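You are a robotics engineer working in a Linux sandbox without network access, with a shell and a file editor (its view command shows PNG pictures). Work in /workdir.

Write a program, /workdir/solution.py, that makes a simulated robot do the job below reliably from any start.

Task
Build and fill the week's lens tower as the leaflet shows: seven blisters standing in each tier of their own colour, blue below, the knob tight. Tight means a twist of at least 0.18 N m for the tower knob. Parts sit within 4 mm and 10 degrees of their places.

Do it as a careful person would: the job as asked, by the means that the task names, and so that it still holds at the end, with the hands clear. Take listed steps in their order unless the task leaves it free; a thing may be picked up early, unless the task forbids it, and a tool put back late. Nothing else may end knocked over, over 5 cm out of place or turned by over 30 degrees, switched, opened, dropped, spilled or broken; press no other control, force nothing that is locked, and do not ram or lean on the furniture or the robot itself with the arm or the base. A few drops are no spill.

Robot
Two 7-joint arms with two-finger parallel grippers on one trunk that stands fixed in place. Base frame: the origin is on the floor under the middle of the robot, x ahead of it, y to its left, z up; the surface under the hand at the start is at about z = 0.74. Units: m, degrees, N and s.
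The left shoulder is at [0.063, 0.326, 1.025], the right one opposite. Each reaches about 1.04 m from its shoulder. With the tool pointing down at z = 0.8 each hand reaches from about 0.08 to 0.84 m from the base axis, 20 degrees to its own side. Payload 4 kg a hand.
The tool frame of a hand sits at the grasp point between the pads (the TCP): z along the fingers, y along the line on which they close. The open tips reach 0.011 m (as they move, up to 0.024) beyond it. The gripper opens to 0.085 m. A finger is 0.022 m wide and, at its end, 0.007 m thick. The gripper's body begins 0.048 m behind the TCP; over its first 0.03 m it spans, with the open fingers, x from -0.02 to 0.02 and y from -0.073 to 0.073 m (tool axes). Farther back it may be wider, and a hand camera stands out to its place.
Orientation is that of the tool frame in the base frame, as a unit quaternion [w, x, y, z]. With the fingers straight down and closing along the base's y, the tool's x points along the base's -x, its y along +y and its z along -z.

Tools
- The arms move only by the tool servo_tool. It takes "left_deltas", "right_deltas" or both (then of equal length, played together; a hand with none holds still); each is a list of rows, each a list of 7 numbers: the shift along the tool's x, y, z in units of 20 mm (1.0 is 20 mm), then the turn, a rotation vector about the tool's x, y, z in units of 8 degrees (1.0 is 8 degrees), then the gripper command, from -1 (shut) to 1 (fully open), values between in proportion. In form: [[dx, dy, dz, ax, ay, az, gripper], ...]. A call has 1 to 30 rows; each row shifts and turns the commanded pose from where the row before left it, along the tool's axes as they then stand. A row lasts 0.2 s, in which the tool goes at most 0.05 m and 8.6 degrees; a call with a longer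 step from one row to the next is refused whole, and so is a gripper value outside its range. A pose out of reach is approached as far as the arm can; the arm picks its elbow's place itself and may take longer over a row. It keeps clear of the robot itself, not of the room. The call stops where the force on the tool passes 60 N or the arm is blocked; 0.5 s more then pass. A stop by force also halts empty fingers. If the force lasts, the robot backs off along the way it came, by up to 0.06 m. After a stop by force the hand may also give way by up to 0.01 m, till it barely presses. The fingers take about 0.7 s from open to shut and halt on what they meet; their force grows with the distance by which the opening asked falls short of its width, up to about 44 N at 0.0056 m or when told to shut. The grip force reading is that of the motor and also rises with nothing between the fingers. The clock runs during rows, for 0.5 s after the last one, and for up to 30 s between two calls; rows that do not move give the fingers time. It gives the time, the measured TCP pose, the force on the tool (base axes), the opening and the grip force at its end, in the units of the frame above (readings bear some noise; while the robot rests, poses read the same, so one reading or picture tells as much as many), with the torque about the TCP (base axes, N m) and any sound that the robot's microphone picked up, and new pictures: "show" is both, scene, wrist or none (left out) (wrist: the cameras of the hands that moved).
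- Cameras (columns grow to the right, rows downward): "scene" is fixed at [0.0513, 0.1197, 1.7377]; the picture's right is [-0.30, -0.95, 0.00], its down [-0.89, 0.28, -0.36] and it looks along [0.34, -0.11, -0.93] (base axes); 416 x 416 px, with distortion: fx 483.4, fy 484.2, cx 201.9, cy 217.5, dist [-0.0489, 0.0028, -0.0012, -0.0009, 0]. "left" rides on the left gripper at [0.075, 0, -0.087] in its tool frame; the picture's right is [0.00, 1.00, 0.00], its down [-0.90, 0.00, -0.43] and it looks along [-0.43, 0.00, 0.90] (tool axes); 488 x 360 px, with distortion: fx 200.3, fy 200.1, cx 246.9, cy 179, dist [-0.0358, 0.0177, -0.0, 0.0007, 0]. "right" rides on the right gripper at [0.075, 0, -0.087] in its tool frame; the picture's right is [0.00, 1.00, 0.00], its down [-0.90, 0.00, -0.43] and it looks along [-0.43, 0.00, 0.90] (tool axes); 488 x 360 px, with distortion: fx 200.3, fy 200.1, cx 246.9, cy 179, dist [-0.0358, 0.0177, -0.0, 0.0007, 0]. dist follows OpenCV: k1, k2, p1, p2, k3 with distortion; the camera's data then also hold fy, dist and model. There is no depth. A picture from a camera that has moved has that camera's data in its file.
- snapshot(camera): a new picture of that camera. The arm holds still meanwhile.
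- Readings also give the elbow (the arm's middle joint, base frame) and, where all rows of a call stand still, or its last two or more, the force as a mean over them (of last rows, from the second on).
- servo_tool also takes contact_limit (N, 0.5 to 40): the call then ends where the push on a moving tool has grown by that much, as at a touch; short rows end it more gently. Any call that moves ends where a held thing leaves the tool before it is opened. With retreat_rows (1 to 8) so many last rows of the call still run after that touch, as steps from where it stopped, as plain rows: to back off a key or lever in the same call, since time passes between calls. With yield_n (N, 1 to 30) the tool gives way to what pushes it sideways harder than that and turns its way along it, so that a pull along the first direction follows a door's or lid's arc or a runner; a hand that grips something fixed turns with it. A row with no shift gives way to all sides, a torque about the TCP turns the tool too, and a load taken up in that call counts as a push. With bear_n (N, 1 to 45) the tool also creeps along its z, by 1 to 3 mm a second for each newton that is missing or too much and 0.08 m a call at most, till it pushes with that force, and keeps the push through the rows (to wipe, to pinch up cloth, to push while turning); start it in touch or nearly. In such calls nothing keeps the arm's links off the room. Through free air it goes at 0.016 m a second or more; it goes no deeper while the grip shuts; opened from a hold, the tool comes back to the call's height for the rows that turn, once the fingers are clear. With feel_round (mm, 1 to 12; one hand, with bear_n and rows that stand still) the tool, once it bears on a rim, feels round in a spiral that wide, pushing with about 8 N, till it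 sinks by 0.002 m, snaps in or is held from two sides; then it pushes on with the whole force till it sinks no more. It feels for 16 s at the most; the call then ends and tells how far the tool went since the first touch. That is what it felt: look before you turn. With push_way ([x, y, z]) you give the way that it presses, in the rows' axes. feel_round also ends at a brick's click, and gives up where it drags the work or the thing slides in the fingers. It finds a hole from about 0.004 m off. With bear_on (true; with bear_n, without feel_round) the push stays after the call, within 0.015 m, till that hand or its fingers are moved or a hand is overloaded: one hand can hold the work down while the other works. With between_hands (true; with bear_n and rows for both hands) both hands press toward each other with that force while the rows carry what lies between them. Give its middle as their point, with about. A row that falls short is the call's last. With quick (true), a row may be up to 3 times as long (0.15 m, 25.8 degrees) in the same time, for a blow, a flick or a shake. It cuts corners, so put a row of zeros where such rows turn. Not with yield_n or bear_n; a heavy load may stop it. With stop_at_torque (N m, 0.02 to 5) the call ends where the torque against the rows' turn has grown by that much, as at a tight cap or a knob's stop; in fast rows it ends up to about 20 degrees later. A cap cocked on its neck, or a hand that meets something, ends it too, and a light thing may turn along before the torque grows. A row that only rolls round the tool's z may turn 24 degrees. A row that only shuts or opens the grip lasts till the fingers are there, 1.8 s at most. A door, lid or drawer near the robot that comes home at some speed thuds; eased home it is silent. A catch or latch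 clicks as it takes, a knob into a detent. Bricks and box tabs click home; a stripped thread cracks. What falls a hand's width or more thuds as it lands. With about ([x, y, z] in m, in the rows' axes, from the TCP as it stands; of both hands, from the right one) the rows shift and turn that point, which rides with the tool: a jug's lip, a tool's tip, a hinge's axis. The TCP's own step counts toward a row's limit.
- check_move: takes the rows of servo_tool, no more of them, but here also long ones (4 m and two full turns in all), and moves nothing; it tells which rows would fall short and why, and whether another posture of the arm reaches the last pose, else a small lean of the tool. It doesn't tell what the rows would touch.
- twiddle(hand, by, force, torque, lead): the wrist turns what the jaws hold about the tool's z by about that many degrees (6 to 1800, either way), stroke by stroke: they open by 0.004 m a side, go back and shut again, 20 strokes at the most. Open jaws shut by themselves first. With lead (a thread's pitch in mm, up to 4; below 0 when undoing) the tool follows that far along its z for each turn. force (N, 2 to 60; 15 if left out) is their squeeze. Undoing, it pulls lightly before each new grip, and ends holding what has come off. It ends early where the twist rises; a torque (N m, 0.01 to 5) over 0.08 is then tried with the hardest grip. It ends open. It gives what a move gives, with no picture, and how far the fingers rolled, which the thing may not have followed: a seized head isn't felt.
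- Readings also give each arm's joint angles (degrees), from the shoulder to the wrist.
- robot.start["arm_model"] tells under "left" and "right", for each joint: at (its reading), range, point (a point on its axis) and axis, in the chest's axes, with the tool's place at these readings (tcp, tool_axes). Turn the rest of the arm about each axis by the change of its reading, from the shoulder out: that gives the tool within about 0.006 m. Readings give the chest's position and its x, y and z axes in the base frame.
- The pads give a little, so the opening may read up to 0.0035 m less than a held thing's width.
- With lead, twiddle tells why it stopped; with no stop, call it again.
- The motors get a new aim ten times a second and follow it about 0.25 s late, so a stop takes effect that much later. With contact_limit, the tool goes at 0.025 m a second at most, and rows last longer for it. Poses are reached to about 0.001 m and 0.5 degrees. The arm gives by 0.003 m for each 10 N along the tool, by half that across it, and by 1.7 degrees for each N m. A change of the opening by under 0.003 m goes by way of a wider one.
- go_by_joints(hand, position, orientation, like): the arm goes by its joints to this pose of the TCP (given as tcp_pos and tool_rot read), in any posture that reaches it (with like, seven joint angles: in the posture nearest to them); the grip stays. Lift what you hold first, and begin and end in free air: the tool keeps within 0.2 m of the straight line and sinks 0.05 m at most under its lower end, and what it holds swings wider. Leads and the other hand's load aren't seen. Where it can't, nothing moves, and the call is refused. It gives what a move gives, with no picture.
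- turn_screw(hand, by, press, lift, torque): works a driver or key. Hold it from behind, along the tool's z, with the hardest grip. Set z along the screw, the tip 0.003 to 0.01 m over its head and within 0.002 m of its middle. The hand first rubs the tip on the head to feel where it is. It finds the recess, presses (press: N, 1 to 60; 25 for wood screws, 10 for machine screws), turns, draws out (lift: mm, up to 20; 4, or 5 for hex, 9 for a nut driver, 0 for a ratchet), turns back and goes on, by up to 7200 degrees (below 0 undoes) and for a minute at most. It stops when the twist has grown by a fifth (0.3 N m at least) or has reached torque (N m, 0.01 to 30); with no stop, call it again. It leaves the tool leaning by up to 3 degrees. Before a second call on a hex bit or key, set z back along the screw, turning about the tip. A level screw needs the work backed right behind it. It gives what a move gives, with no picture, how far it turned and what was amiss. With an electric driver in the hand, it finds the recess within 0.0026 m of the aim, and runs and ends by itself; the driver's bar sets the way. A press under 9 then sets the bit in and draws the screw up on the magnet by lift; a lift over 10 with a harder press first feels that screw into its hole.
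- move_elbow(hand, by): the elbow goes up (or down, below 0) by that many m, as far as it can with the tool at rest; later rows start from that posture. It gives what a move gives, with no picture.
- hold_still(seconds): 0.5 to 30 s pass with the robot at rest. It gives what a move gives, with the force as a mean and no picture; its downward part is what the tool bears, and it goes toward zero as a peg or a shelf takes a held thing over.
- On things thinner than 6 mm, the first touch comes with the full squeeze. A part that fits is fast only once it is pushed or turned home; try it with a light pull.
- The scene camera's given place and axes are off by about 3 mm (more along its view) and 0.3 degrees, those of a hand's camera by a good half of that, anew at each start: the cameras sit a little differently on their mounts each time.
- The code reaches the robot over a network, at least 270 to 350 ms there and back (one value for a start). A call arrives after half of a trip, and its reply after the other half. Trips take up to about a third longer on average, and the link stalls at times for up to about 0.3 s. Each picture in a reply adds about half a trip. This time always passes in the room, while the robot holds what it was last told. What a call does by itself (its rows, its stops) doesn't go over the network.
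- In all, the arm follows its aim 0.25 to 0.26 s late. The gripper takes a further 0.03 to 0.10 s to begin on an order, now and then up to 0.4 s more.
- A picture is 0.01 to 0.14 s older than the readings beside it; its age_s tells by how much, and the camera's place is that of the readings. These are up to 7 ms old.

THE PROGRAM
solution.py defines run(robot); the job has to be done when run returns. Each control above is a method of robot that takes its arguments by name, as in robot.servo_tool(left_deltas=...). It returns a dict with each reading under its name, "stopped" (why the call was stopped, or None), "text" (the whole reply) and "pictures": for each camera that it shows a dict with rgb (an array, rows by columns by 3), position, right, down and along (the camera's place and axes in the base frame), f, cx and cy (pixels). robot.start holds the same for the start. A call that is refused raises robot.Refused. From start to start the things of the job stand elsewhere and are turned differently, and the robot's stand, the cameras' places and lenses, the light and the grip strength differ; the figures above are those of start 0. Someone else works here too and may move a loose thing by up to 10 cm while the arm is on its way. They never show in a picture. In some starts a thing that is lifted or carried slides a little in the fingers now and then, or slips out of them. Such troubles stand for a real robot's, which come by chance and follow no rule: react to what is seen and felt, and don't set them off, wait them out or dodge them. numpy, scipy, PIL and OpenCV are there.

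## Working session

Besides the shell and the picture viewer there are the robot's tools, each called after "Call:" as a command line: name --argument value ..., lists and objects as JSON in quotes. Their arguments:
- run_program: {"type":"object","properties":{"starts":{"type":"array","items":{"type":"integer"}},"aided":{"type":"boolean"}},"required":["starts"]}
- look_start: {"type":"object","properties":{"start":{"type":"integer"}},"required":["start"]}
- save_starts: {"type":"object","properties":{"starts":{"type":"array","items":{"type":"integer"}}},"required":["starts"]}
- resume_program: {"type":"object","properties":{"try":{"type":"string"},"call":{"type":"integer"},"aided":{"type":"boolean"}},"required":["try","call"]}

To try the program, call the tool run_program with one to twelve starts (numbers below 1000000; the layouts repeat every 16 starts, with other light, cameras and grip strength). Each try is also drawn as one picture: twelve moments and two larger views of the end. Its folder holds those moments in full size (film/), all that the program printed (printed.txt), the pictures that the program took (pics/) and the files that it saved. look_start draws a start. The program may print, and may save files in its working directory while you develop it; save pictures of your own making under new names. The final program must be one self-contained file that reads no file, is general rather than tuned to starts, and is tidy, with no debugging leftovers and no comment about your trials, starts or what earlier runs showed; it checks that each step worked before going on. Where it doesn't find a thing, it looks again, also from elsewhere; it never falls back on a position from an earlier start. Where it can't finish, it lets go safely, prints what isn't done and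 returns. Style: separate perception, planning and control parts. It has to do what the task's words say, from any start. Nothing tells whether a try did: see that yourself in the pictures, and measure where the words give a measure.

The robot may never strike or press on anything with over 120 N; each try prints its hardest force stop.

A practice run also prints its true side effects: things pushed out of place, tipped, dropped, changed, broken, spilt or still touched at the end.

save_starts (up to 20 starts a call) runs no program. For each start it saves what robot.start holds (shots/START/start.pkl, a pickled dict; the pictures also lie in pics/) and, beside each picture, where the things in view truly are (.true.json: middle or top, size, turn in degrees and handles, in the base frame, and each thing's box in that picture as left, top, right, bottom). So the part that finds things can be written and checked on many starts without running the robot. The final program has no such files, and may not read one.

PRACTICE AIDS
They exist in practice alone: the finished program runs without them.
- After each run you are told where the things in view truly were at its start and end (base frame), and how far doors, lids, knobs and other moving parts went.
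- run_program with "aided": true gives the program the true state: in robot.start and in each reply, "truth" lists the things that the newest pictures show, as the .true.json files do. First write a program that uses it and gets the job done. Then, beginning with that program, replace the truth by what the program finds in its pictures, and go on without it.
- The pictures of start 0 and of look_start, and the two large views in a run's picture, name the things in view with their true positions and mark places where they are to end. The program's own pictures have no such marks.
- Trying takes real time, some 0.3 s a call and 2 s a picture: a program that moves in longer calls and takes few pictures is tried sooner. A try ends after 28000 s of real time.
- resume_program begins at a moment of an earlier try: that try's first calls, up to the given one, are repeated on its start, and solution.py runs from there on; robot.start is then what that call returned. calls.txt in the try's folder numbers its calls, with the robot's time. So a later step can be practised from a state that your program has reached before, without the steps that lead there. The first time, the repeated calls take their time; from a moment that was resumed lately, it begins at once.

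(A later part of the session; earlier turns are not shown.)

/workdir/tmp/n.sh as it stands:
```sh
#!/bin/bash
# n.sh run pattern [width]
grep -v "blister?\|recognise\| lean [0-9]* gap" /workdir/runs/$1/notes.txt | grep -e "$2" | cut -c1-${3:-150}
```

Call:
run_program --starts '[200,142,143,144,145,146,147,148,149,150]' --aided true

```text
start 200: the program ran to its end; ended at 1482 s after 750 calls; force stops 0; side effects: none; picture: runs/032_start200/film.png
truly, at the start (base frame, m): tower foot middle [0.571, 0.05, 0.829], turned -90.0 degrees; blue tier middle [0.596, 0.218, 0.765], turned -90.0 degrees; spacer ring middle [0.683, 0.317, 0.757], turned 13.0 degrees; blue lens blister middle [0.476, 0.165, 0.775], turned 0.0 degrees; blue lens blister middle [0.476, 0.217, 0.775], turned 0.0 degrees; blue lens blister middle [0.476, 0.269, 0.775], turned 0.0 degrees; blue lens blister middle [0.476, 0.321, 0.775], turned 0.0 degrees; blue lens blister middle [0.396, 0.191, 0.775], turned 0.0 degrees; blue lens blister middle [0.396, 0.243, 0.775], turned 0.0 degrees; blue lens blister middle [0.396, 0.295, 0.775], turned 0.0 degrees; purple tier middle [0.596, -0.118, 0.765], turned -90.0 degrees; spacer ring middle [0.384, -0.243, 0.761], turned -178.0 degrees; purple lens blister middle [0.476, -0.065, 0.775], turned -180.0 degrees; purple lens blister middle [0.476, -0.117, 0.775], turned -180.0 degrees; purple lens blister middle [0.476, -0.169, 0.775], turned -180.0 degrees; purple lens blister middle [0.476, -0.221, 0.775], turned -180.0 degrees
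truly, at the end (base frame, m): tower foot middle [0.57, 0.05, 0.829], turned -90.0 degrees; blue tier middle [0.57, 0.05, 0.781], turned -90.0 degrees; purple tier middle [0.57, 0.05, 0.841], turned -91.0 degrees; purple lens blister middle [0.545, 0.019, 0.851], turned -129.0 degrees; dust cover middle [0.57, 0.05, 0.892], turned -86.0 degrees; tower knob middle [0.57, 0.05, 0.91], turned -23.0 degrees; folded grey t-shirt middle [0.549, 0.548, 0.769], turned -89.0 degrees; folded grey t-shirt middle [0.556, 0.551, 0.749], turned -91.0 degrees
the blue tier slipped out of the left hand
the blue blister slipped out of the left hand
the purple blister slipped out of the left hand
the spacer slipped out of the left hand
The tower is built and filled, and the knob is tight.

start 142: the program ran to its end; ended at 92 s after 69 calls; force stops 0; side effects: none; picture: runs/032_start142/film.png
truly, at the start (base frame, m): tower foot middle [0.521, 0.05, 0.829], turned -90.0 degrees; blue tier middle [0.569, 0.204, 0.765], turned -9.0 degrees; spacer ring middle [0.7, 0.308, 0.753], turned -74.0 degrees; blue lens blister middle [0.426, 0.165, 0.775], turned 0.0 degrees; blue lens blister middle [0.426, 0.217, 0.775], turned 0.0 degrees; blue lens blister middle [0.426, 0.269, 0.775], turned 0.0 degrees; blue lens blister middle [0.426, 0.321, 0.775], turned 0.0 degrees; blue lens blister middle [0.346, 0.191, 0.775], turned 0.0 degrees; blue lens blister middle [0.346, 0.243, 0.775], turned 0.0 degrees; blue lens blister middle [0.346, 0.295, 0.775], turned 0.0 degrees; purple tier middle [0.546, -0.118, 0.765], turned -90.0 degrees; spacer ring middle [0.707, -0.267, 0.753], turned 95.0 degrees; purple lens blister middle [0.426, -0.065, 0.775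], turned 180.0 degrees; purple lens blister middle [0.426, -0.117, 0.775], turned 180.0 degrees; purple lens blister middle [0.426, -0.169, 0.775], turned 180.0 degrees; purple lens blister middle [0.426, -0.221, 0.775], turned 180.0 degrees
truly, at the end (base frame, m): tower foot middle [0.521, 0.05, 0.829], turned -90.0 degrees; blue tier middle [0.569, 0.204, 0.765], turned -9.0 degrees; spacer ring middle [0.7, 0.308, 0.753], turned -74.0 degrees; blue lens blister middle [0.426, 0.165, 0.775], turned 0.0 degrees; blue lens blister middle [0.426, 0.217, 0.775], turned 0.0 degrees; blue lens blister middle [0.426, 0.269, 0.775], turned 0.0 degrees; blue lens blister middle [0.426, 0.321, 0.775], turned 0.0 degrees; blue lens blister middle [0.346, 0.191, 0.775], turned 0.0 degrees; blue lens blister middle [0.346, 0.243, 0.775], turned 0.0 degrees; blue lens blister middle [0.346, 0.295, 0.775], turned 0.0 degrees; purple tier middle [0.546, -0.118, 0.765], turned -90.0 degrees; spacer ring middle [0.707, -0.267, 0.753], turned 95.0 degrees; purple lens blister middle [0.426, -0.065, 0.775], turned 180.0 degrees; purple lens blister middle [0.426, -0.117, 0.775], turned 180.0 degrees; purple lens blister middle [0.426, -0.169, 0.775], turned 180.0 degrees; purple lens blister middle [0.426, -0.221, 0.775], turned 180.0 degrees
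Stopped: the right arm finds no way. Not done: far, the blue tier, the blue blisters.

start 143: the program ran to its end; ended at 895 s after 493 calls; force stops 0; side effects: none; picture: runs/032_start143/film.png
truly, at the start (base frame, m): tower foot middle [0.471, 0.1, 0.829], turned -90.0 degrees; blue tier middle [0.496, 0.268, 0.765], turned -90.0 degrees; spacer ring middle [0.483, 0.374, 0.761], turned -21.0 degrees; blue lens blister middle [0.376, 0.215, 0.775], turned 0.0 degrees; blue lens blister middle [0.376, 0.267, 0.775], turned 0.0 degrees; blue lens blister middle [0.376, 0.319, 0.775], turned 0.0 degrees; blue lens blister middle [0.376, 0.371, 0.775], turned 0.0 degrees; blue lens blister middle [0.296, 0.241, 0.775], turned 0.0 degrees; blue lens blister middle [0.296, 0.293, 0.775], turned 0.0 degrees; blue lens blister middle [0.296, 0.345, 0.775], turned 0.0 degrees; purple tier middle [0.496, -0.068, 0.765], turned -90.0 degrees; spacer ring middle [0.555, -0.179, 0.761], turned -7.0 degrees; purple lens blister middle [0.376, -0.015, 0.775], turned 180.0 degrees; purple lens blister middle [0.376, -0.067, 0.775], turned 180.0 degrees; purple lens blister middle [0.376, -0.119, 0.775], turned 180.0 degrees; purple lens blister middle [0.376, -0.171, 0.775], turned 180.0 degrees
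truly, at the end (base frame, m): tower foot middle [0.471, 0.1, 0.829], turned -90.0 degrees; blue tier middle [0.471, 0.1, 0.781], turned -89.0 degrees; spacer ring middle [0.483, 0.374, 0.761], turned -21.0 degrees; blue lens blister middle [0.508, 0.084, 0.791], turned -24.0 degrees; blue lens blister middle [0.481, 0.062, 0.791], turned -76.0 degrees; blue lens blister middle [0.447, 0.068, 0.791], turned -128.0 degrees; blue lens blister middle [0.431, 0.1, 0.791], turned -179.0 degrees; blue lens blister middle [0.445, 0.132, 0.791], turned 130.0 degrees; blue lens blister middle [0.479, 0.14, 0.791], turned 78.0 degrees; blue lens blister middle [0.507, 0.119, 0.791], turned 27.0 degrees; purple tier middle [0.496, -0.068, 0.765], turned -90.0 degrees; spacer ring middle [0.555, -0.179, 0.761], turned -7.0 degrees; purple lens blister middle [0.376, -0.015, 0.775], turned -180.0 degrees; purple lens blister middle [0.376, -0.067, 0.775], turned -180.0 degrees; purple lens blister middle [0.376, -0.119, 0.775], turned -180.0 degrees; purple lens blister middle [0.376, -0.171, 0.775], turned -180.0 degrees
test drop
test drop
test drop
The tower is built and filled, and the knob is tight.

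start 144: the program ran to its end; ended at 1745 s after 820 calls; force stops 0; side effects: none; picture: runs/032_start144/film.png
truly, at the start (base frame, m): tower foot middle [0.471, 0.05, 0.829], turned -90.0 degrees; blue tier middle [0.494, 0.257, 0.765], turned -38.0 degrees; blue lens blister middle [0.376, 0.165, 0.775], turned 0.0 degrees; blue lens blister middle [0.376, 0.217, 0.775], turned 0.0 degrees; blue lens blister middle [0.376, 0.269, 0.775], turned 0.0 degrees; blue lens blister middle [0.376, 0.321, 0.775], turned 0.0 degrees; blue lens blister middle [0.296, 0.191, 0.775], turned 0.0 degrees; blue lens blister middle [0.296, 0.243, 0.775], turned 0.0 degrees; purple tier middle [0.496, -0.118, 0.765], turned -90.0 degrees; spacer ring middle [0.314, -0.308, 0.753], turned -132.0 degrees; purple lens blister middle [0.376, -0.065, 0.775], turned 180.0 degrees; purple lens blister middle [0.376, -0.117, 0.775], turned 180.0 degrees; purple lens blister middle [0.376, -0.169, 0.775], turned 180.0 degrees; purple lens blister middle [0.376, -0.221, 0.775], turned 180.0 degrees; purple lens blister middle [0.296, -0.091, 0.775], turned 180.0 degrees; purple lens blister middle [0.296, -0.143, 0.775], turned 180.0 degrees
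truly, at the end (base frame, m): tower foot middle [0.471, 0.05, 0.829], turned -90.0 degrees; blue tier middle [0.471, 0.049, 0.781], turned -39.0 degrees; spacer ring middle [0.247, 0.346, 0.761], turned 165.0 degrees; blue lens blister middle [0.478, 0.22, 0.771], turned -149.0 degrees; blue lens blister middle [0.446, 0.012, 0.788], turned -78.0 degrees; blue lens blister middle [0.336, 0.038, 0.756], turned -22.0 degrees; blue lens blister middle [0.443, 0.022, 0.815], turned -127.0 degrees; blue lens blister middle [0.507, 0.031, 0.791], turned -26.0 degrees; blue lens blister middle [0.48, 0.01, 0.791], turned -77.0 degrees; blue lens blister middle [0.373, -0.02, 0.752], turned 150.0 degrees; purple tier middle [0.496, -0.118, 0.765], turned -90.0 degrees; spacer ring middle [0.314, -0.308, 0.753], turned -132.0 degrees; purple lens blister middle [0.376, -0.065, 0.775], turned 180.0 degrees; purple lens blister middle [0.376, -0.117, 0.775], turned 180.0 degrees; purple lens blister middle [0.376, -0.169, 0.775], turned 180.0 degrees; purple lens blister middle [0.376, -0.221, 0.775], turned 180.0 degrees
test drop
there is no room to grip the blue blister
there is no room to grip the blue blister
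there is no room to grip the blue blister
there is no room to grip the blue blister
there is no room to grip the blue blister
there is no room to grip the blue blister
there is no room to grip the blue blister
there is no room to grip the blue blister
the blue blister could not be picked up
test drop
there is no room to grip the blue blister
there is no room to grip the blue blister
there is no room to grip the blue blister
there is no room to grip the blue blister
there is no room to grip the blue blister
there is no room to grip the blue blister
there is no room to grip the blue blister
the blue blister could not be picked up
test drop
there is no room to grip the blue blister
there is no room to grip the blue blister
there is no room to grip the blue blister
there is no room to grip the blue blister
there is no room to grip the blue blister
there is no room to grip the blue blister
there is no room to grip the blue blister
there is no room to grip the blue blister
the blue blister could not be picked up
test drop
there is no room to grip the blue blister
there is no room to grip the blue blister
there is no room to grip the blue blister
there is no room to grip the blue blister
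there is no room to grip the blue blister
there is no room to grip the blue blister
there is no room to grip the blue blister
there is no room to grip the blue blister
the blue blister could not be picked up
test drop
 call
    if _S['n'] > _CAP[0] or _tm.time() - _T0 > _CAP[1]: raise RuntimeError('dev cap')
                                                        ^^^^^^^^^^^^^^^^^^^^^^^^^^^^^
RuntimeError: dev cap

start 145: the program ran to its end; ended at 1686 s after 843 calls; force stops 0; side effects: none; picture: runs/032_start145/film.png
truly, at the start (base frame, m): tower foot middle [0.471, 0.05, 0.829], turned -90.0 degrees; blue tier middle [0.496, 0.218, 0.765], turned -90.0 degrees; spacer ring middle [0.531, 0.33, 0.761], turned -90.0 degrees; blue lens blister middle [0.376, 0.165, 0.775], turned 0.0 degrees; blue lens blister middle [0.376, 0.217, 0.775], turned 0.0 degrees; blue lens blister middle [0.376, 0.269, 0.775], turned 0.0 degrees; blue lens blister middle [0.376, 0.321, 0.775], turned 0.0 degrees; blue lens blister middle [0.296, 0.191, 0.775], turned 0.0 degrees; blue lens blister middle [0.296, 0.243, 0.775], turned 0.0 degrees; blue lens blister middle [0.296, 0.295, 0.775], turned 0.0 degrees; purple tier middle [0.474, -0.131, 0.765], turned -95.0 degrees; spacer ring middle [0.473, -0.261, 0.761], turned -20.0 degrees; purple lens blister middle [0.376, -0.065, 0.775], turned 180.0 degrees; purple lens blister middle [0.376, -0.117, 0.775], turned 180.0 degrees; purple lens blister middle [0.376, -0.169, 0.775], turned 180.0 degrees; purple lens blister middle [0.376, -0.221, 0.775], turned 180.0 degrees
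truly, at the end (base frame, m): tower foot middle [0.471, 0.05, 0.829], turned -90.0 degrees; blue tier middle [0.471, 0.05, 0.781], turned -90.0 degrees; spacer ring middle [0.531, 0.33, 0.761], turned -90.0 degrees; blue lens blister middle [0.376, 0.165, 0.775], turned 0.0 degrees; blue lens blister middle [0.376, 0.217, 0.775], turned 0.0 degrees; blue lens blister middle [0.376, 0.269, 0.775], turned 0.0 degrees; blue lens blister middle [0.376, 0.321, 0.775], turned 0.0 degrees; blue lens blister middle [0.296, 0.191, 0.775], turned 0.0 degrees; blue lens blister middle [0.296, 0.243, 0.775], turned 0.0 degrees; blue lens blister middle [0.296, 0.295, 0.775], turned 0.0 degrees; purple tier middle [0.471, 0.05, 0.841], turned -88.0 degrees; purple lens blister middle [0.508, 0.034, 0.851], turned -24.0 degrees; purple lens blister middle [0.481, 0.011, 0.851], turned -75.0 degrees; purple lens blister middle [0.448, 0.018, 0.851], turned -127.0 degrees; purple lens blister middle [0.431, 0.048, 0.851], turned -178.0 degrees; purple lens blister middle [0.445, 0.08, 0.851], turned 131.0 degrees
the purple blister slipped out of the right hand
test drop
the purple blister is nowhere to be seen
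test drop
the purple blister is nowhere to be seen
 call
    if _S['n'] > _CAP[0] or _tm.time() - _T0 > _CAP[1]: raise RuntimeError('dev cap')
                                                        ^^^^^^^^^^^^^^^^^^^^^^^^^^^^^
RuntimeError: dev cap

start 146: the program ran to its end; ended at 803 s after 467 calls; force stops 0; side effects: none; picture: runs/032_start146/film.png
truly, at the start (base frame, m): tower foot middle [0.531, 0.0, 0.829], turned -90.0 degrees; blue tier middle [0.567, 0.184, 0.765], turned 94.0 degrees; spacer ring middle [0.59, 0.28, 0.761], turned -90.0 degrees; blue lens blister middle [0.435, 0.115, 0.775], turned 0.0 degrees; blue lens blister middle [0.435, 0.167, 0.775], turned 0.0 degrees; blue lens blister middle [0.435, 0.219, 0.775], turned 0.0 degrees; blue lens blister middle [0.435, 0.271, 0.775], turned 0.0 degrees; blue lens blister middle [0.355, 0.141, 0.775], turned 0.0 degrees; blue lens blister middle [0.355, 0.193, 0.775], turned 0.0 degrees; blue lens blister middle [0.355, 0.245, 0.775], turned 0.0 degrees; purple tier middle [0.596, -0.36, 0.762], turned -107.0 degrees; spacer ring middle [0.399, -0.333, 0.757], turned 56.0 degrees; purple lens blister middle [0.436, -0.115, 0.775], turned -180.0 degrees; purple lens blister middle [0.436, -0.167, 0.775], turned -180.0 degrees; purple lens blister middle [0.436, -0.219, 0.775], turned -180.0 degrees; purple lens blister middle [0.436, -0.271, 0.775], turned -180.0 degrees
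truly, at the end (base frame, m): tower foot middle [0.531, 0.0, 0.829], turned -90.0 degrees; blue tier middle [0.531, 0.0, 0.781], turned 65.0 degrees; spacer ring middle [0.59, 0.28, 0.761], turned -90.0 degrees; blue lens blister middle [0.435, 0.115, 0.775], turned 0.0 degrees; blue lens blister middle [0.435, 0.167, 0.775], turned 0.0 degrees; blue lens blister middle [0.435, 0.219, 0.775], turned 0.0 degrees; blue lens blister middle [0.435, 0.271, 0.775], turned 0.0 degrees; blue lens blister middle [0.355, 0.141, 0.775], turned 0.0 degrees; blue lens blister middle [0.355, 0.193, 0.775], turned 0.0 degrees; blue lens blister middle [0.355, 0.245, 0.775], turned 0.0 degrees; purple tier middle [0.531, 0.0, 0.841], turned -89.0 degrees; purple lens blister middle [0.567, -0.017, 0.851], turned -24.0 degrees; purple lens blister middle [0.541, -0.039, 0.851], turned -76.0 degrees; purple lens blister middle [0.506, -0.032, 0.851], turned -128.0 degrees; purple lens blister middle [0.491, -0.001, 0.851], turned -179.0 degrees; purple lens blister middle [0.506, 0.03, 0.851], turned 130.0 degrees
the purple blister slipped out of the right hand
test drop
the purple blister slipped out of the right hand
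The tower is built and filled, and the knob is tight.

start 147: the program ran to its end; ended at 1644 s after 900 calls; force stops 0; side effects: none; picture: runs/032_start147/film.png
truly, at the start (base frame, m): tower foot middle [0.471, 0.0, 0.829], turned -90.0 degrees; blue tier middle [0.518, 0.165, 0.765], turned 83.0 degrees; spacer ring middle [0.462, 0.297, 0.761], turned -177.0 degrees; blue lens blister middle [0.376, 0.115, 0.775], turned 0.0 degrees; blue lens blister middle [0.376, 0.167, 0.775], turned 0.0 degrees; blue lens blister middle [0.376, 0.219, 0.775], turned 0.0 degrees; blue lens blister middle [0.376, 0.271, 0.775], turned 0.0 degrees; blue lens blister middle [0.296, 0.141, 0.775], turned 0.0 degrees; blue lens blister middle [0.296, 0.193, 0.775], turned 0.0 degrees; blue lens blister middle [0.296, 0.245, 0.775], turned 0.0 degrees; purple tier middle [0.496, -0.168, 0.765], turned -90.0 degrees; spacer ring middle [0.25, -0.307, 0.761], turned 158.0 degrees; purple lens blister middle [0.376, -0.115, 0.775], turned -180.0 degrees; purple lens blister middle [0.376, -0.167, 0.775], turned -180.0 degrees; purple lens blister middle [0.376, -0.219, 0.775], turned -180.0 degrees; purple lens blister middle [0.376, -0.271, 0.775], turned -180.0 degrees
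truly, at the end (base frame, m): tower foot middle [0.47, -0.001, 0.829], turned -90.0 degrees; blue tier middle [0.47, -0.001, 0.781], turned 71.0 degrees; spacer ring middle [0.462, 0.297, 0.761], turned -177.0 degrees; blue lens blister middle [0.505, 0.02, 0.791], turned 32.0 degrees; blue lens blister middle [0.508, -0.014, 0.791], turned -19.0 degrees; blue lens blister middle [0.483, -0.039, 0.791], turned -71.0 degrees; blue lens blister middle [0.448, -0.034, 0.791], turned -122.0 degrees; blue lens blister middle [0.43, -0.005, 0.791], turned -173.0 degrees; blue lens blister middle [0.526, 0.146, 0.771], turned 90.0 degrees; blue lens blister middle [0.466, 0.206, 0.771], turned 31.0 degrees; purple tier middle [0.496, -0.168, 0.765], turned -90.0 degrees; spacer ring middle [0.25, -0.307, 0.761], turned 158.0 degrees; purple lens blister middle [0.376, -0.115, 0.775], turned -180.0 degrees; purple lens blister middle [0.376, -0.167, 0.775], turned -180.0 degrees; purple lens blister middle [0.376, -0.219, 0.775], turned -180.0 degrees; purple lens blister middle [0.376, -0.271, 0.775], turned -180.0 degrees
far part is back
test drop
test drop
there is no room to grip the blue blister
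the blue blister could not be picked up
test drop
the blue blister slipped out of the left hand
the blue blister slipped out of the left hand
the blue blister slipped out of the left hand
the blue blister does not go into its slot
 call
    if _S['n'] > _CAP[0] or _tm.time() - _T0 > _CAP[1]: raise RuntimeError('dev cap')
                                                        ^^^^^^^^^^^^^^^^^^^^^^^^^^^^^
RuntimeError: dev cap

start 148: the program ran to its end; ended at 848 s after 454 calls; force stops 0; side effects: none; picture: runs/032_start148/film.png
truly, at the start (base frame, m): tower foot middle [0.471, 0.05, 0.829], turned -90.0 degrees; blue tier middle [0.496, 0.218, 0.765], turned -90.0 degrees; spacer ring middle [0.557, 0.332, 0.761], turned -113.0 degrees; blue lens blister middle [0.376, 0.165, 0.775], turned 0.0 degrees; blue lens blister middle [0.376, 0.217, 0.775], turned 0.0 degrees; blue lens blister middle [0.376, 0.269, 0.775], turned 0.0 degrees; blue lens blister middle [0.376, 0.321, 0.775], turned 0.0 degrees; blue lens blister middle [0.296, 0.191, 0.775], turned 0.0 degrees; blue lens blister middle [0.296, 0.243, 0.775], turned 0.0 degrees; blue lens blister middle [0.296, 0.295, 0.775], turned 0.0 degrees; purple tier middle [0.496, -0.118, 0.765], turned -90.0 degrees; spacer ring middle [0.276, -0.282, 0.757], turned -147.0 degrees; purple lens blister middle [0.376, -0.065, 0.775], turned 180.0 degrees; purple lens blister middle [0.376, -0.117, 0.775], turned 180.0 degrees; purple lens blister middle [0.376, -0.169, 0.775], turned 180.0 degrees; purple lens blister middle [0.376, -0.221, 0.775], turned 180.0 degrees
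truly, at the end (base frame, m): tower foot middle [0.471, 0.05, 0.829], turned -90.0 degrees; blue tier middle [0.471, 0.051, 0.781], turned -91.0 degrees; spacer ring middle [0.557, 0.332, 0.761], turned -113.0 degrees; blue lens blister middle [0.507, 0.033, 0.791], turned -26.0 degrees; blue lens blister middle [0.48, 0.012, 0.791], turned -78.0 degrees; blue lens blister middle [0.446, 0.02, 0.791], turned -129.0 degrees; blue lens blister middle [0.432, 0.051, 0.791], turned 179.0 degrees; blue lens blister middle [0.447, 0.082, 0.791], turned 128.0 degrees; blue lens blister middle [0.481, 0.09, 0.791], turned 76.0 degrees; blue lens blister middle [0.508, 0.067, 0.791], turned 25.0 degrees; purple tier middle [0.496, -0.118, 0.765], turned -90.0 degrees; spacer ring middle [0.276, -0.282, 0.757], turned -147.0 degrees; purple lens blister middle [0.376, -0.065, 0.775], turned -180.0 degrees; purple lens blister middle [0.376, -0.117, 0.775], turned -180.0 degrees; purple lens blister middle [0.376, -0.169, 0.775], turned -180.0 degrees; purple lens blister middle [0.376, -0.221, 0.775], turned -180.0 degrees
test drop
test drop
test drop
The tower is built and filled, and the knob is tight.

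start 149: the program ran to its end; ended at 841 s after 469 calls; force stops 0; side effects: none; picture: runs/032_start149/film.png
truly, at the start (base frame, m): tower foot middle [0.521, 0.0, 0.829], turned -90.0 degrees; blue tier middle [0.546, 0.168, 0.765], turned -90.0 degrees; spacer ring middle [0.51, 0.279, 0.761], turned -122.0 degrees; blue lens blister middle [0.426, 0.115, 0.775], turned 0.0 degrees; blue lens blister middle [0.426, 0.167, 0.775], turned 0.0 degrees; blue lens blister middle [0.426, 0.219, 0.775], turned 0.0 degrees; blue lens blister middle [0.426, 0.271, 0.775], turned 0.0 degrees; blue lens blister middle [0.346, 0.141, 0.775], turned 0.0 degrees; blue lens blister middle [0.346, 0.193, 0.775], turned 0.0 degrees; blue lens blister middle [0.346, 0.245, 0.775], turned 0.0 degrees; purple tier middle [0.548, -0.25, 0.765], turned -90.0 degrees; spacer ring middle [0.423, -0.35, 0.753], turned -97.0 degrees; purple lens blister middle [0.426, -0.115, 0.775], turned -180.0 degrees; purple lens blister middle [0.426, -0.167, 0.775], turned -180.0 degrees; purple lens blister middle [0.426, -0.219, 0.775], turned -180.0 degrees; purple lens blister middle [0.426, -0.271, 0.775], turned -180.0 degrees
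truly, at the end (base frame, m): tower foot middle [0.521, 0.0, 0.829], turned -90.0 degrees; blue tier middle [0.52, 0.0, 0.781], turned -90.0 degrees; spacer ring middle [0.51, 0.279, 0.761], turned -122.0 degrees; blue lens blister middle [0.426, 0.115, 0.775], turned 0.0 degrees; blue lens blister middle [0.426, 0.167, 0.775], turned 0.0 degrees; blue lens blister middle [0.426, 0.219, 0.775], turned 0.0 degrees; blue lens blister middle [0.426, 0.271, 0.775], turned 0.0 degrees; blue lens blister middle [0.346, 0.141, 0.775], turned 0.0 degrees; blue lens blister middle [0.346, 0.193, 0.775], turned 0.0 degrees; blue lens blister middle [0.346, 0.245, 0.775], turned 0.0 degrees; purple tier middle [0.52, 0.0, 0.841], turned -91.0 degrees; purple lens blister middle [0.556, -0.018, 0.851], turned -26.0 degrees; purple lens blister middle [0.528, -0.039, 0.851], turned -77.0 degrees; purple lens blister middle [0.495, -0.032, 0.851], turned -129.0 degrees; purple lens blister middle [0.48, 0.0, 0.851], turned 179.0 degrees; purple lens blister middle [0.496, 0.031, 0.851], turned 128.0 degrees
test drop
test drop
The tower is built and filled, and the knob is tight.

start 150: the program ran to its end; ended at 1762 s after 882 calls; force stops 0; side effects: none; picture: runs/032_start150/film.png
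truly, at the start (base frame, m): tower foot middle [0.471, 0.05, 0.829], turned -90.0 degrees; blue tier middle [0.496, 0.267, 0.765], turned -74.0 degrees; spacer ring middle [0.305, 0.331, 0.761], turned 19.0 degrees; blue lens blister middle [0.376, 0.165, 0.775], turned 0.0 degrees; blue lens blister middle [0.376, 0.217, 0.775], turned 0.0 degrees; blue lens blister middle [0.376, 0.269, 0.775], turned 0.0 degrees; blue lens blister middle [0.376, 0.321, 0.775], turned 0.0 degrees; blue lens blister middle [0.296, 0.191, 0.775], turned 0.0 degrees; blue lens blister middle [0.296, 0.243, 0.775], turned 0.0 degrees; blue lens blister middle [0.296, 0.295, 0.775], turned 0.0 degrees; purple tier middle [0.496, -0.118, 0.765], turned -90.0 degrees; spacer ring middle [0.56, -0.264, 0.761], turned 96.0 degrees; purple lens blister middle [0.376, -0.065, 0.775], turned 180.0 degrees; purple lens blister middle [0.376, -0.117, 0.775], turned 180.0 degrees; purple lens blister middle [0.376, -0.169, 0.775], turned 180.0 degrees; purple lens blister middle [0.376, -0.221, 0.775], turned 180.0 degrees
truly, at the end (base frame, m): tower foot middle [0.471, 0.05, 0.829], turned -90.0 degrees; blue tier middle [0.471, 0.051, 0.781], turned -90.0 degrees; spacer ring middle [0.305, 0.331, 0.761], turned 19.0 degrees; blue lens blister middle [0.431, 0.051, 0.791], turned 180.0 degrees; blue lens blister middle [0.446, 0.082, 0.791], turned 128.0 degrees; blue lens blister middle [0.48, 0.09, 0.791], turned 78.0 degrees; blue lens blister middle [0.517, 0.082, 0.798], turned -158.0 degrees; purple tier middle [0.496, -0.118, 0.765], turned -90.0 degrees; spacer ring middle [0.56, -0.264, 0.761], turned 96.0 degrees; purple lens blister middle [0.376, -0.065, 0.775], turned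 -180.0 degrees; purple lens blister middle [0.376, -0.117, 0.775], turned -180.0 degrees; purple lens blister middle [0.376, -0.169, 0.775], turned -180.0 degrees; purple lens blister middle [0.376, -0.221, 0.775], turned -180.0 degrees; purple lens blister middle [0.296, -0.091, 0.775], turned -180.0 degrees; purple lens blister middle [0.296, -0.143, 0.775], turned -180.0 degrees; purple lens blister middle [0.296, -0.195, 0.775], turned -180.0 degrees
test drop
the blue blister slipped out of the left hand
test drop
test drop
test drop
the blue blister is nowhere to be seen
 call
    if _S['n'] > _CAP[0] or _tm.time() - _T0 > _CAP[1]: raise RuntimeError('dev cap')
                                                        ^^^^^^^^^^^^^^^^^^^^^^^^^^^^^
RuntimeError: dev cap
```

```bash
cd /workdir && cp tmp/final_030.py solution.py; for s in 143 146 148 149; do echo == $s; tmp/n.sh 032_start$s "DROP\|find again\|TRUE lies\|rank [12]\|drawn" 130 | head -24; done
```

```text
== 143
[203 329 p39 w6] DROP over deck 4 (456.0 145.1 812.9 y89.3 t7.4)
[220 351 p44 w7]    TRUE lies [397. 148. 759.] yaw 52.0 tilt 120 err [-0.5  1.2  0.7]
[220 351 p44 w7] find again blue blister [458.9 145.2 798.2] 3 ('(411.7 136.8 771.9 y-124.6 t122.0)', False)
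[230 374 p47 w8]    TRUE lies [397. 148. 759.] yaw 52.0 tilt 120 err [-0.6  0.8  0.5]
[230 374 p47 w8] find again blue blister [396.5 149.2 763. ] 3 ('(411.3 136.1 771.5 y-123.1 t121.5)', False)
[232 379 p47 w8] grip blue blister left rank 2.45 w 28 lean 135 (399.7 144.1 787.9 y-38.5 t166.1)
[244 400 p50 w8]    TRUE lies [397. 148. 759.] yaw 52.0 tilt 120 err [-0.1  1.3  1. ]
[244 400 p50 w8] find again blue blister [396.4 148.8 763. ] 3 ('(412.0 137.1 772.4 y-122.9 t122.4)', False)
[248 414 p50 w8] grip blue blister right rank 2.0 w 28 lean 90 (393.7 150.4 782.4 y-37.0 t147.5)
[270 456 p53 w9]    TRUE lies [451. 221. 752.] yaw 30.0 tilt 90 err [-0.2  1.2  1. ]
[270 456 p53 w9] find again blue blister [450. 220. 763.] 3 ('(462.5 202.3 753.0 y12.6 t90.0)', False)
[273 466 p53 w9] grip blue blister left rank 1 w 28 lean 48 (447.7 227.4 774.8 y120.4 t138.0)
[320 563 p57 w11] DROP over deck 5 (491.9 144.2 842.8 y53.7 t9.2)
[338 588 p62 w13]    TRUE lies [496. 136. 807.] yaw 48.0 tilt 0 err [-0.1  0.9 -0.6]
[338 588 p62 w13] find again blue blister [494.8 142.  798.2] 3 ('(495.9 136.9 783.4 y46.8 t0.0)', False)
[375 664 p65 w14] DROP over deck 6 (512.1 109.3 834.3 y31.3 t9.3)
[392 687 p70 w15]    TRUE lies [594. 101. 745.] yaw 113.0 tilt 86 err [0.9 0.1 0.8]
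[392 687 p70 w15] find again blue blister [510.3 112.5 798.2] 3 ('(616.2 109.8 745.8 y15.4 t90.0)', False)
[403 712 p73 w15]    TRUE lies [594. 101. 745.] yaw 113.0 tilt 86 err [ 0.5 -0.3  0.5]
[403 712 p73 w15] find again blue blister [594.9 101.1 763. ] 3 ('(615.7 109.6 745.5 y130.0 t90.0)', False)
[407 724 p73 w15] grip blue blister left rank 2.0 w 28 lean 90 (603.1 104.3 766.1 y22.7 t180.0)
[429 766 p76 w16]    TRUE lies [ 463. -185.  752.] yaw 90.0 tilt 90 err [0.6 0.3 2.5]
[429 766 p76 w16] find again blue blister [ 465. -185.  763.] 3 ('(486.6 -184.9 754.5 y-100.9 t90.0)', False)
[433 782 p76 w17] grip blue blister left rank 1 w 28 lean 48 (457.5 -184.6 776.3 y179.4 t138.0)
== 146
[90 140 p23 w3]    TRUE lies [ 357. -373.  753.] yaw 51.0 tilt 0 err [ 0.4  0.1 -0. ]
[90 140 p23 w3] find again spacer [ 398.9 -333.   763. ] 3 ('(357.4 -372.9 740.0 y0.0 t0.0)', True)
[188 310 p41 w7]    TRUE lies [ 440. -167.  779.] yaw -180.0 tilt 14 err [ 0.3 -0.   1.6]
[188 310 p41 w7] find again purple blister [ 435.5 -167.7  763. ] 3 ('(434.9 -167.6 758.3 y179.5 t13.8)', False)
[290 485 p53 w11] DROP over deck 5 (544.6 43.4 892.1 y58.2 t5.2)
[321 531 p62 w12] find again purple blister [546.3  42.2 858.4] 3 ('(545.3 48.7 848.6 y-143.3 t90.0)', False)
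[323 548 p62 w12] grip purple blister left rank 2.5 w 46 lean 90 (560.2 31.2 867.0 y-139.6 t180.0)
[343 586 p65 w13] find again purple blister [600. 190. 763.] 3 ('(598.6 212.6 752.0 y-130.4 t90.0)', False)
[346 597 p65 w13] grip purple blister left rank 1 w 28 lean 48 (598.7 183.5 773.9 y-89.8 t138.0)
[396 682 p72 w15] find again purple blister [ 354.2 -242.7  763. ] 3 ('(356.0 -245.5 752.0 y179.5 t0.0)', True)
[399 688 p73 w15] grip purple blister right rank 1 w 2 lean 20 (363.4 -242.6 809.1 y179.2 t160.0)
[438 754 p78 w17] find again purple blister [ 522.5 -101.5  763. ] 3 ('(523.4 -103.9 748.0 y115.4 t0.0)', True)
== 148
[197 345 p39 w7] DROP over deck 4 (459.9 94.2 835.6 y87.1 t2.2)
[214 369 p44 w7]    TRUE lies [413. 135. 752.] yaw -48.0 tilt 90 err [ 0.5 -0.6  0.8]
[214 369 p44 w7] find again blue blister [459.   94.2 798.2] 3 ('(430.5 149.9 752.8 y-60.4 t90.0)', False)
[223 386 p47 w7]    TRUE lies [413. 135. 752.] yaw -48.0 tilt 90 err [ 0.7 -1.   0.9]
[223 386 p47 w7] find again blue blister [413.5 134.4 763. ] 3 ('(430.7 149.5 752.9 y115.3 t90.0)', False)
[225 390 p47 w7] grip blue blister left rank 2.5 w 46 lean 90 (413.7 134.0 771.2 y-47.8 t180.0)
[245 426 p50 w8]    TRUE lies [537. 178. 752.] yaw -90.0 tilt 90 err [ 0.5 -1.5  0.8]
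[245 426 p50 w8] find again blue blister [540. 175. 763.] 3 ('(560.5 176.8 752.8 y88.8 t90.0)', False)
[247 435 p50 w8] grip blue blister left rank 1 w 28 lean 48 (531.4 176.4 774.6 y-179.3 t138.0)
[292 513 p54 w10] DROP over deck 5 (484.6 94.1 825.8 y67.8 t2.2)
[309 537 p59 w11]    TRUE lies [467.  84. 800.] yaw 132.0 tilt 55 err None
[309 537 p59 w11] find again blue blister [483.8  94.5 798.2] 3 None
[319 580 p62 w12]    TRUE lies [467.  84. 800.] yaw 132.0 tilt 55 err [-0.3 -3.9 -3.2]
[319 580 p62 w12] find again blue blister [483.8  94.5 798.2] 3 ('(477.9 96.6 785.5 y143.0 t60.6)', False)
[321 607 p62 w12] grip blue blister left rank 2.22 w 28 lean 68 (475.6 92.2 814.7 y55.1 t172.5)
[343 646 p65 w14]    TRUE lies [492. 249. 752.] yaw 179.0 tilt 90 err [-0.5 -0.5  0.6]
[343 646 p65 w14] find again blue blister [495. 250. 763.] 3 ('(491.2 271.5 752.6 y-116.5 t90.0)', False)
[345 652 p65 w14] grip blue blister left rank 1 w 28 lean 48 (491.6 242.4 774.4 y-89.2 t138.0)
[390 733 p69 w16] DROP over deck 6 (515.3 60.3 830.5 y27.6 t4.0)
[408 762 p74 w16]    TRUE lies [551. 129. 752.] yaw -37.0 tilt 90 err [ 0.6 -0.9  0.4]
[408 762 p74 w16] find again blue blister [516.2  58.9 798.2] 3 ('(538.1 109.5 752.4 y59.3 t90.0)', False)
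[417 780 p77 w17]    TRUE lies [551. 129. 752.] yaw -37.0 tilt 90 err [-0.2 -0.8  1.6]
[417 780 p77 w17] find again blue blister [551.6 128.1 763. ] 3 ('(536.8 110.0 753.6 y-54.5 t90.0)', False)
[419 785 p77 w17] grip blue blister left rank 1 w 28 lean 48 (554.6 133.0 775.5 y52.4 t138.0)
== 149
[260 435 p44 w9] DROP over deck 5 (536.0 36.5 875.2 y65.4 t13.0)
[279 468 p49 w10] find again purple blister [531.2  38.6 858.4] 3 ('(495.0 137.4 754.9 y43.9 t97.2)', False)
[288 486 p52 w10] find again purple blister [498.8 114.9 763. ] 3 ('(492.2 136.3 753.8 y-171.3 t90.0)', False)
[290 491 p52 w10] grip purple blister left rank 2.0 w 28 lean 90 (494.8 122.8 774.4 y-79.1 t180.0)
[311 527 p55 w11] find again purple blister [540. 160. 763.] 3 ('(559.5 171.9 754.3 y-10.0 t90.0)', False)
[314 540 p55 w11] grip purple blister left rank 1 w 28 lean 48 (534.5 157.0 776.2 y-149.2 t138.0)
[351 622 p59 w13] grip purple blister right rank 1 w 2 lean 20 (352.7 -241.7 809.1 y179.0 t160.0)
[375 666 p60 w14] DROP over deck 6 (558.4 15.5 880.8 y43.9 t8.7)
[394 695 p65 w15] find again purple blister [555.9  18.  858.4] 3 ('(547.0 123.5 757.3 y-25.8 t95.3)', False)
[404 716 p68 w15] find again purple blister [557.4 103.1 763. ] 3 ('(545.8 122.9 753.5 y174.2 t90.0)', False)
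[406 721 p68 w15] grip purple blister left rank 2.0 w 28 lean 90 (552.7 111.0 774.1 y119.9 t180.0)
[428 758 p71 w16] find again purple blister [540. 205. 763.] 3 ('(527.8 223.8 752.0 y42.7 t90.0)', False)
[431 772 p71 w17] grip purple blister left rank 1 w 28 lean 48 (542.7 198.7 773.9 y-59.4 t138.0)
```

```bash
cd /workdir && tmp/n.sh 032_start144 "DROP\|find again\|TRUE lies\|rank [12]\|drawn\|touched\|closed" 175 | sed -n 4,50p
```

```text
[152 264 p33 w5] closed 2.5 [-0.4 -0.7 -0.1] [-0.  -0.3 -0.3]
[155 272 p33 w5] DROP over deck 2 (424.6 52.2 825.6 y152.1 t1.8)
[170 301 p37 w6]    TRUE lies [373. -19. 752.] yaw 150.0 tilt 90 err [-0.1 -1.3  0.8]
[170 301 p37 w6] find again blue blister [424.9  52.8 798.2] 3 ('(361.2 -40.2 752.8 y-10.6 t90.0)', False)
[181 325 p40 w6]    TRUE lies [373. -19. 752.] yaw 150.0 tilt 90 err [0.2 0.  0.3]
[181 325 p40 w6] find again blue blister [372.9 -20.3 763. ] 3 ('(361.5 -38.8 752.3 y179.6 t90.0)', False)
[186 344 p40 w7] drawn [ 6.5 13.5  0. ] (366.7 -15.2 780.9 y150.0 t172.0) (372.3 -2.1 778.8 y150.1 t172.0) [0.  1.1 0.7] [379.7  -5.5 752.3]
[196 359 p43 w7]    TRUE lies [373. -19. 752.] yaw 150.0 tilt 90 err [ 0.1 -0.2  0.1]
[196 359 p43 w7] find again blue blister [379.7  -5.5 763. ] 3 ('(361.4 -39.0 752.1 y-31.3 t90.0)', False)
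[201 378 p43 w8] drawn [ 6.5 13.5  0. ] (373.1 -26.8 780.6 y-90.0 t172.0) (380.3 -13.4 779.0 y-89.8 t172.1) [-0.5 -0.5  2.1] [379.6  -5.7 752.1]
[212 398 p46 w8]    TRUE lies [373. -19. 752.] yaw 150.0 tilt 90 err [ 0.  -0.2  0.4]
[212 398 p46 w8] find again blue blister [379.6  -5.7 763. ] 3 ('(361.3 -39.0 752.4 y23.3 t90.0)', False)
[217 418 p46 w9] drawn [ 6.5 13.5  0. ] (373.0 -26.7 781.0 y-90.0 t172.0) (379.5 -13.6 779.1 y-90.0 t172.0) [-0.8 -1.2  3.2] [379.5  -5.7 752.4]
[228 439 p49 w9]    TRUE lies [373. -19. 752.] yaw 150.0 tilt 90 err [-0.  -0.   0.5]
[228 439 p49 w9] find again blue blister [379.5  -5.7 763. ] 3 ('(361.2 -38.8 752.5 y-144.6 t90.0)', False)
[233 458 p49 w9] drawn [ 6.5 13.5  0. ] (373.0 -26.5 781.1 y-90.0 t172.0) (378.8 -13.6 778.9 y-89.9 t172.1) [-0.3 -1.3  3. ] [379.5  -5.5 752.5]
[244 478 p52 w10]    TRUE lies [373. -19. 752.] yaw 150.0 tilt 90 err [-0.  -0.   0.6]
[244 478 p52 w10] find again blue blister [379.5  -5.5 763. ] 3 ('(361.3 -38.9 752.6 y33.4 t90.0)', False)
[249 497 p52 w10] drawn [ 6.5 13.5  0. ] (373.0 -26.6 781.1 y-90.0 t172.0) (380.3 -14.9 778.9 y-89.9 t172.0) [0.2 0.4 2.1] [379.5  -5.5 752.6]
[260 517 p55 w11]    TRUE lies [373. -19. 752.] yaw 150.0 tilt 90 err [-0.1 -0.2 -0.1]
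[260 517 p55 w11] find again blue blister [379.5  -5.5 763. ] 3 ('(361.1 -38.9 751.9 y5.1 t90.0)', False)
[265 536 p55 w11] drawn [ 6.5 13.5  0. ] (372.9 -26.7 780.5 y-90.0 t172.0) (379.4 -14.7 778.8 y-89.8 t172.0) [-0.8 -0.5  3.2] [379.4  -5.7 751.9]
[276 557 p58 w12]    TRUE lies [373. -19. 752.] yaw 150.0 tilt 90 err [-0.1 -0.1  0.3]
[276 557 p58 w12] find again blue blister [379.4  -5.7 763. ] 3 ('(361.2 -39.0 752.3 y31.2 t90.0)', False)
[281 577 p58 w12] drawn [ 6.5 13.5  0. ] (372.9 -26.7 780.9 y-90.0 t172.0) (380.4 -14.2 778.6 y-90.0 t171.8) [-0.2 -0.7  3.2] [379.4  -5.6 752.3]
[292 596 p61 w13]    TRUE lies [373. -19. 752.] yaw 150.0 tilt 90 err [-0.  -0.2  0.3]
[292 596 p61 w13] find again blue blister [379.4  -5.6 763. ] 3 ('(361.2 -38.9 752.3 y-160.0 t90.0)', False)
[297 615 p61 w13] drawn [ 6.5 13.5  0. ] (373.0 -26.7 780.9 y-90.0 t172.0) (379.7 -14.2 778.7 y-89.9 t171.9) [ 0.1 -0.8  4.1] [379.5  -5.6 752.3]
[310 641 p63 w14] closed 2.6 [-1.1  0.5  0.5] [0.  0.  0.2]
[313 650 p63 w14] DROP over deck 2 (427.5 41.5 821.2 y-168.4 t1.2)
[329 678 p67 w14]    TRUE lies [386. 110. 752.] yaw -145.0 tilt 90 err [ -13.5 -129.5    0.1]
[329 678 p67 w14]    TRUE lies [373. -19. 752.] yaw 150.0 tilt 90 err [-0.5 -0.5  0.1]
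[329 678 p67 w14] find again blue blister [427.5  41.  798.2] 3 ('(360.8 -39.4 752.1 y54.8 t90.0)', False)
[338 696 p70 w15]    TRUE lies [386. 110. 752.] yaw -145.0 tilt 90 err [ -13.3 -129.2   -0. ]
[338 696 p70 w15]    TRUE lies [373. -19. 752.] yaw 150.0 tilt 90 err [-0.3 -0.2 -0. ]
[338 696 p70 w15] find again blue blister [372.5 -19.5 763. ] 3 ('(360.8 -38.9 752.0 y-147.1 t90.0)', False)
[343 714 p70 w15] drawn [ 6.5 13.5  0. ] (372.7 -26.7 780.6 y-90.0 t172.0) (379.3 -14.2 778.4 y-89.9 t171.9) [ 0.5 -1.   3.3] [379.2  -5.7 752. ]
[354 733 p73 w16]    TRUE lies [386. 110. 752.] yaw -145.0 tilt 90 err [ -13.3 -129.3    0.1]
[354 733 p73 w16]    TRUE lies [373. -19. 752.] yaw 150.0 tilt 90 err [-0.3 -0.3  0.1]
[354 733 p73 w16] find again blue blister [379.2  -5.7 763. ] 3 ('(360.9 -39.0 752.1 y16.2 t90.0)', False)
[359 751 p73 w16] drawn [ 6.5 13.5  0. ] (372.7 -26.8 780.7 y-90.0 t172.0) (379.2 -13.3 778.6 y-90.0 t171.9) [-0.2 -0.8  3.2] [379.2  -5.7 752.1]
[370 770 p76 w17]    TRUE lies [386. 110. 752.] yaw -145.0 tilt 90 err [ -13.2 -129.2    0.6]
[370 770 p76 w17]    TRUE lies [373. -19. 752.] yaw 150.0 tilt 90 err [-0.2 -0.2  0.6]
[370 770 p76 w17] find again blue blister [379.2  -5.7 763. ] 3 ('(361.0 -38.9 752.6 y-165.1 t90.0)', False)
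[375 788 p76 w17] drawn [ 6.5 13.5  0. ] (372.8 -26.7 782.2 y-90.0 t172.0) (381.5 -13.4 778.7 y-89.8 t172.0) [ 0.4 -0.4  4. ] [379.3  -5.7 752.6]
[386 807 p79 w18]    TRUE lies [386. 110. 752.] yaw -145.0 tilt 90 err [ -13.3 -129.2    0.9]
[386 807 p79 w18]    TRUE lies [373. -19. 752.] yaw 150.0 tilt 90 err [-0.3 -0.2  0.9]
```

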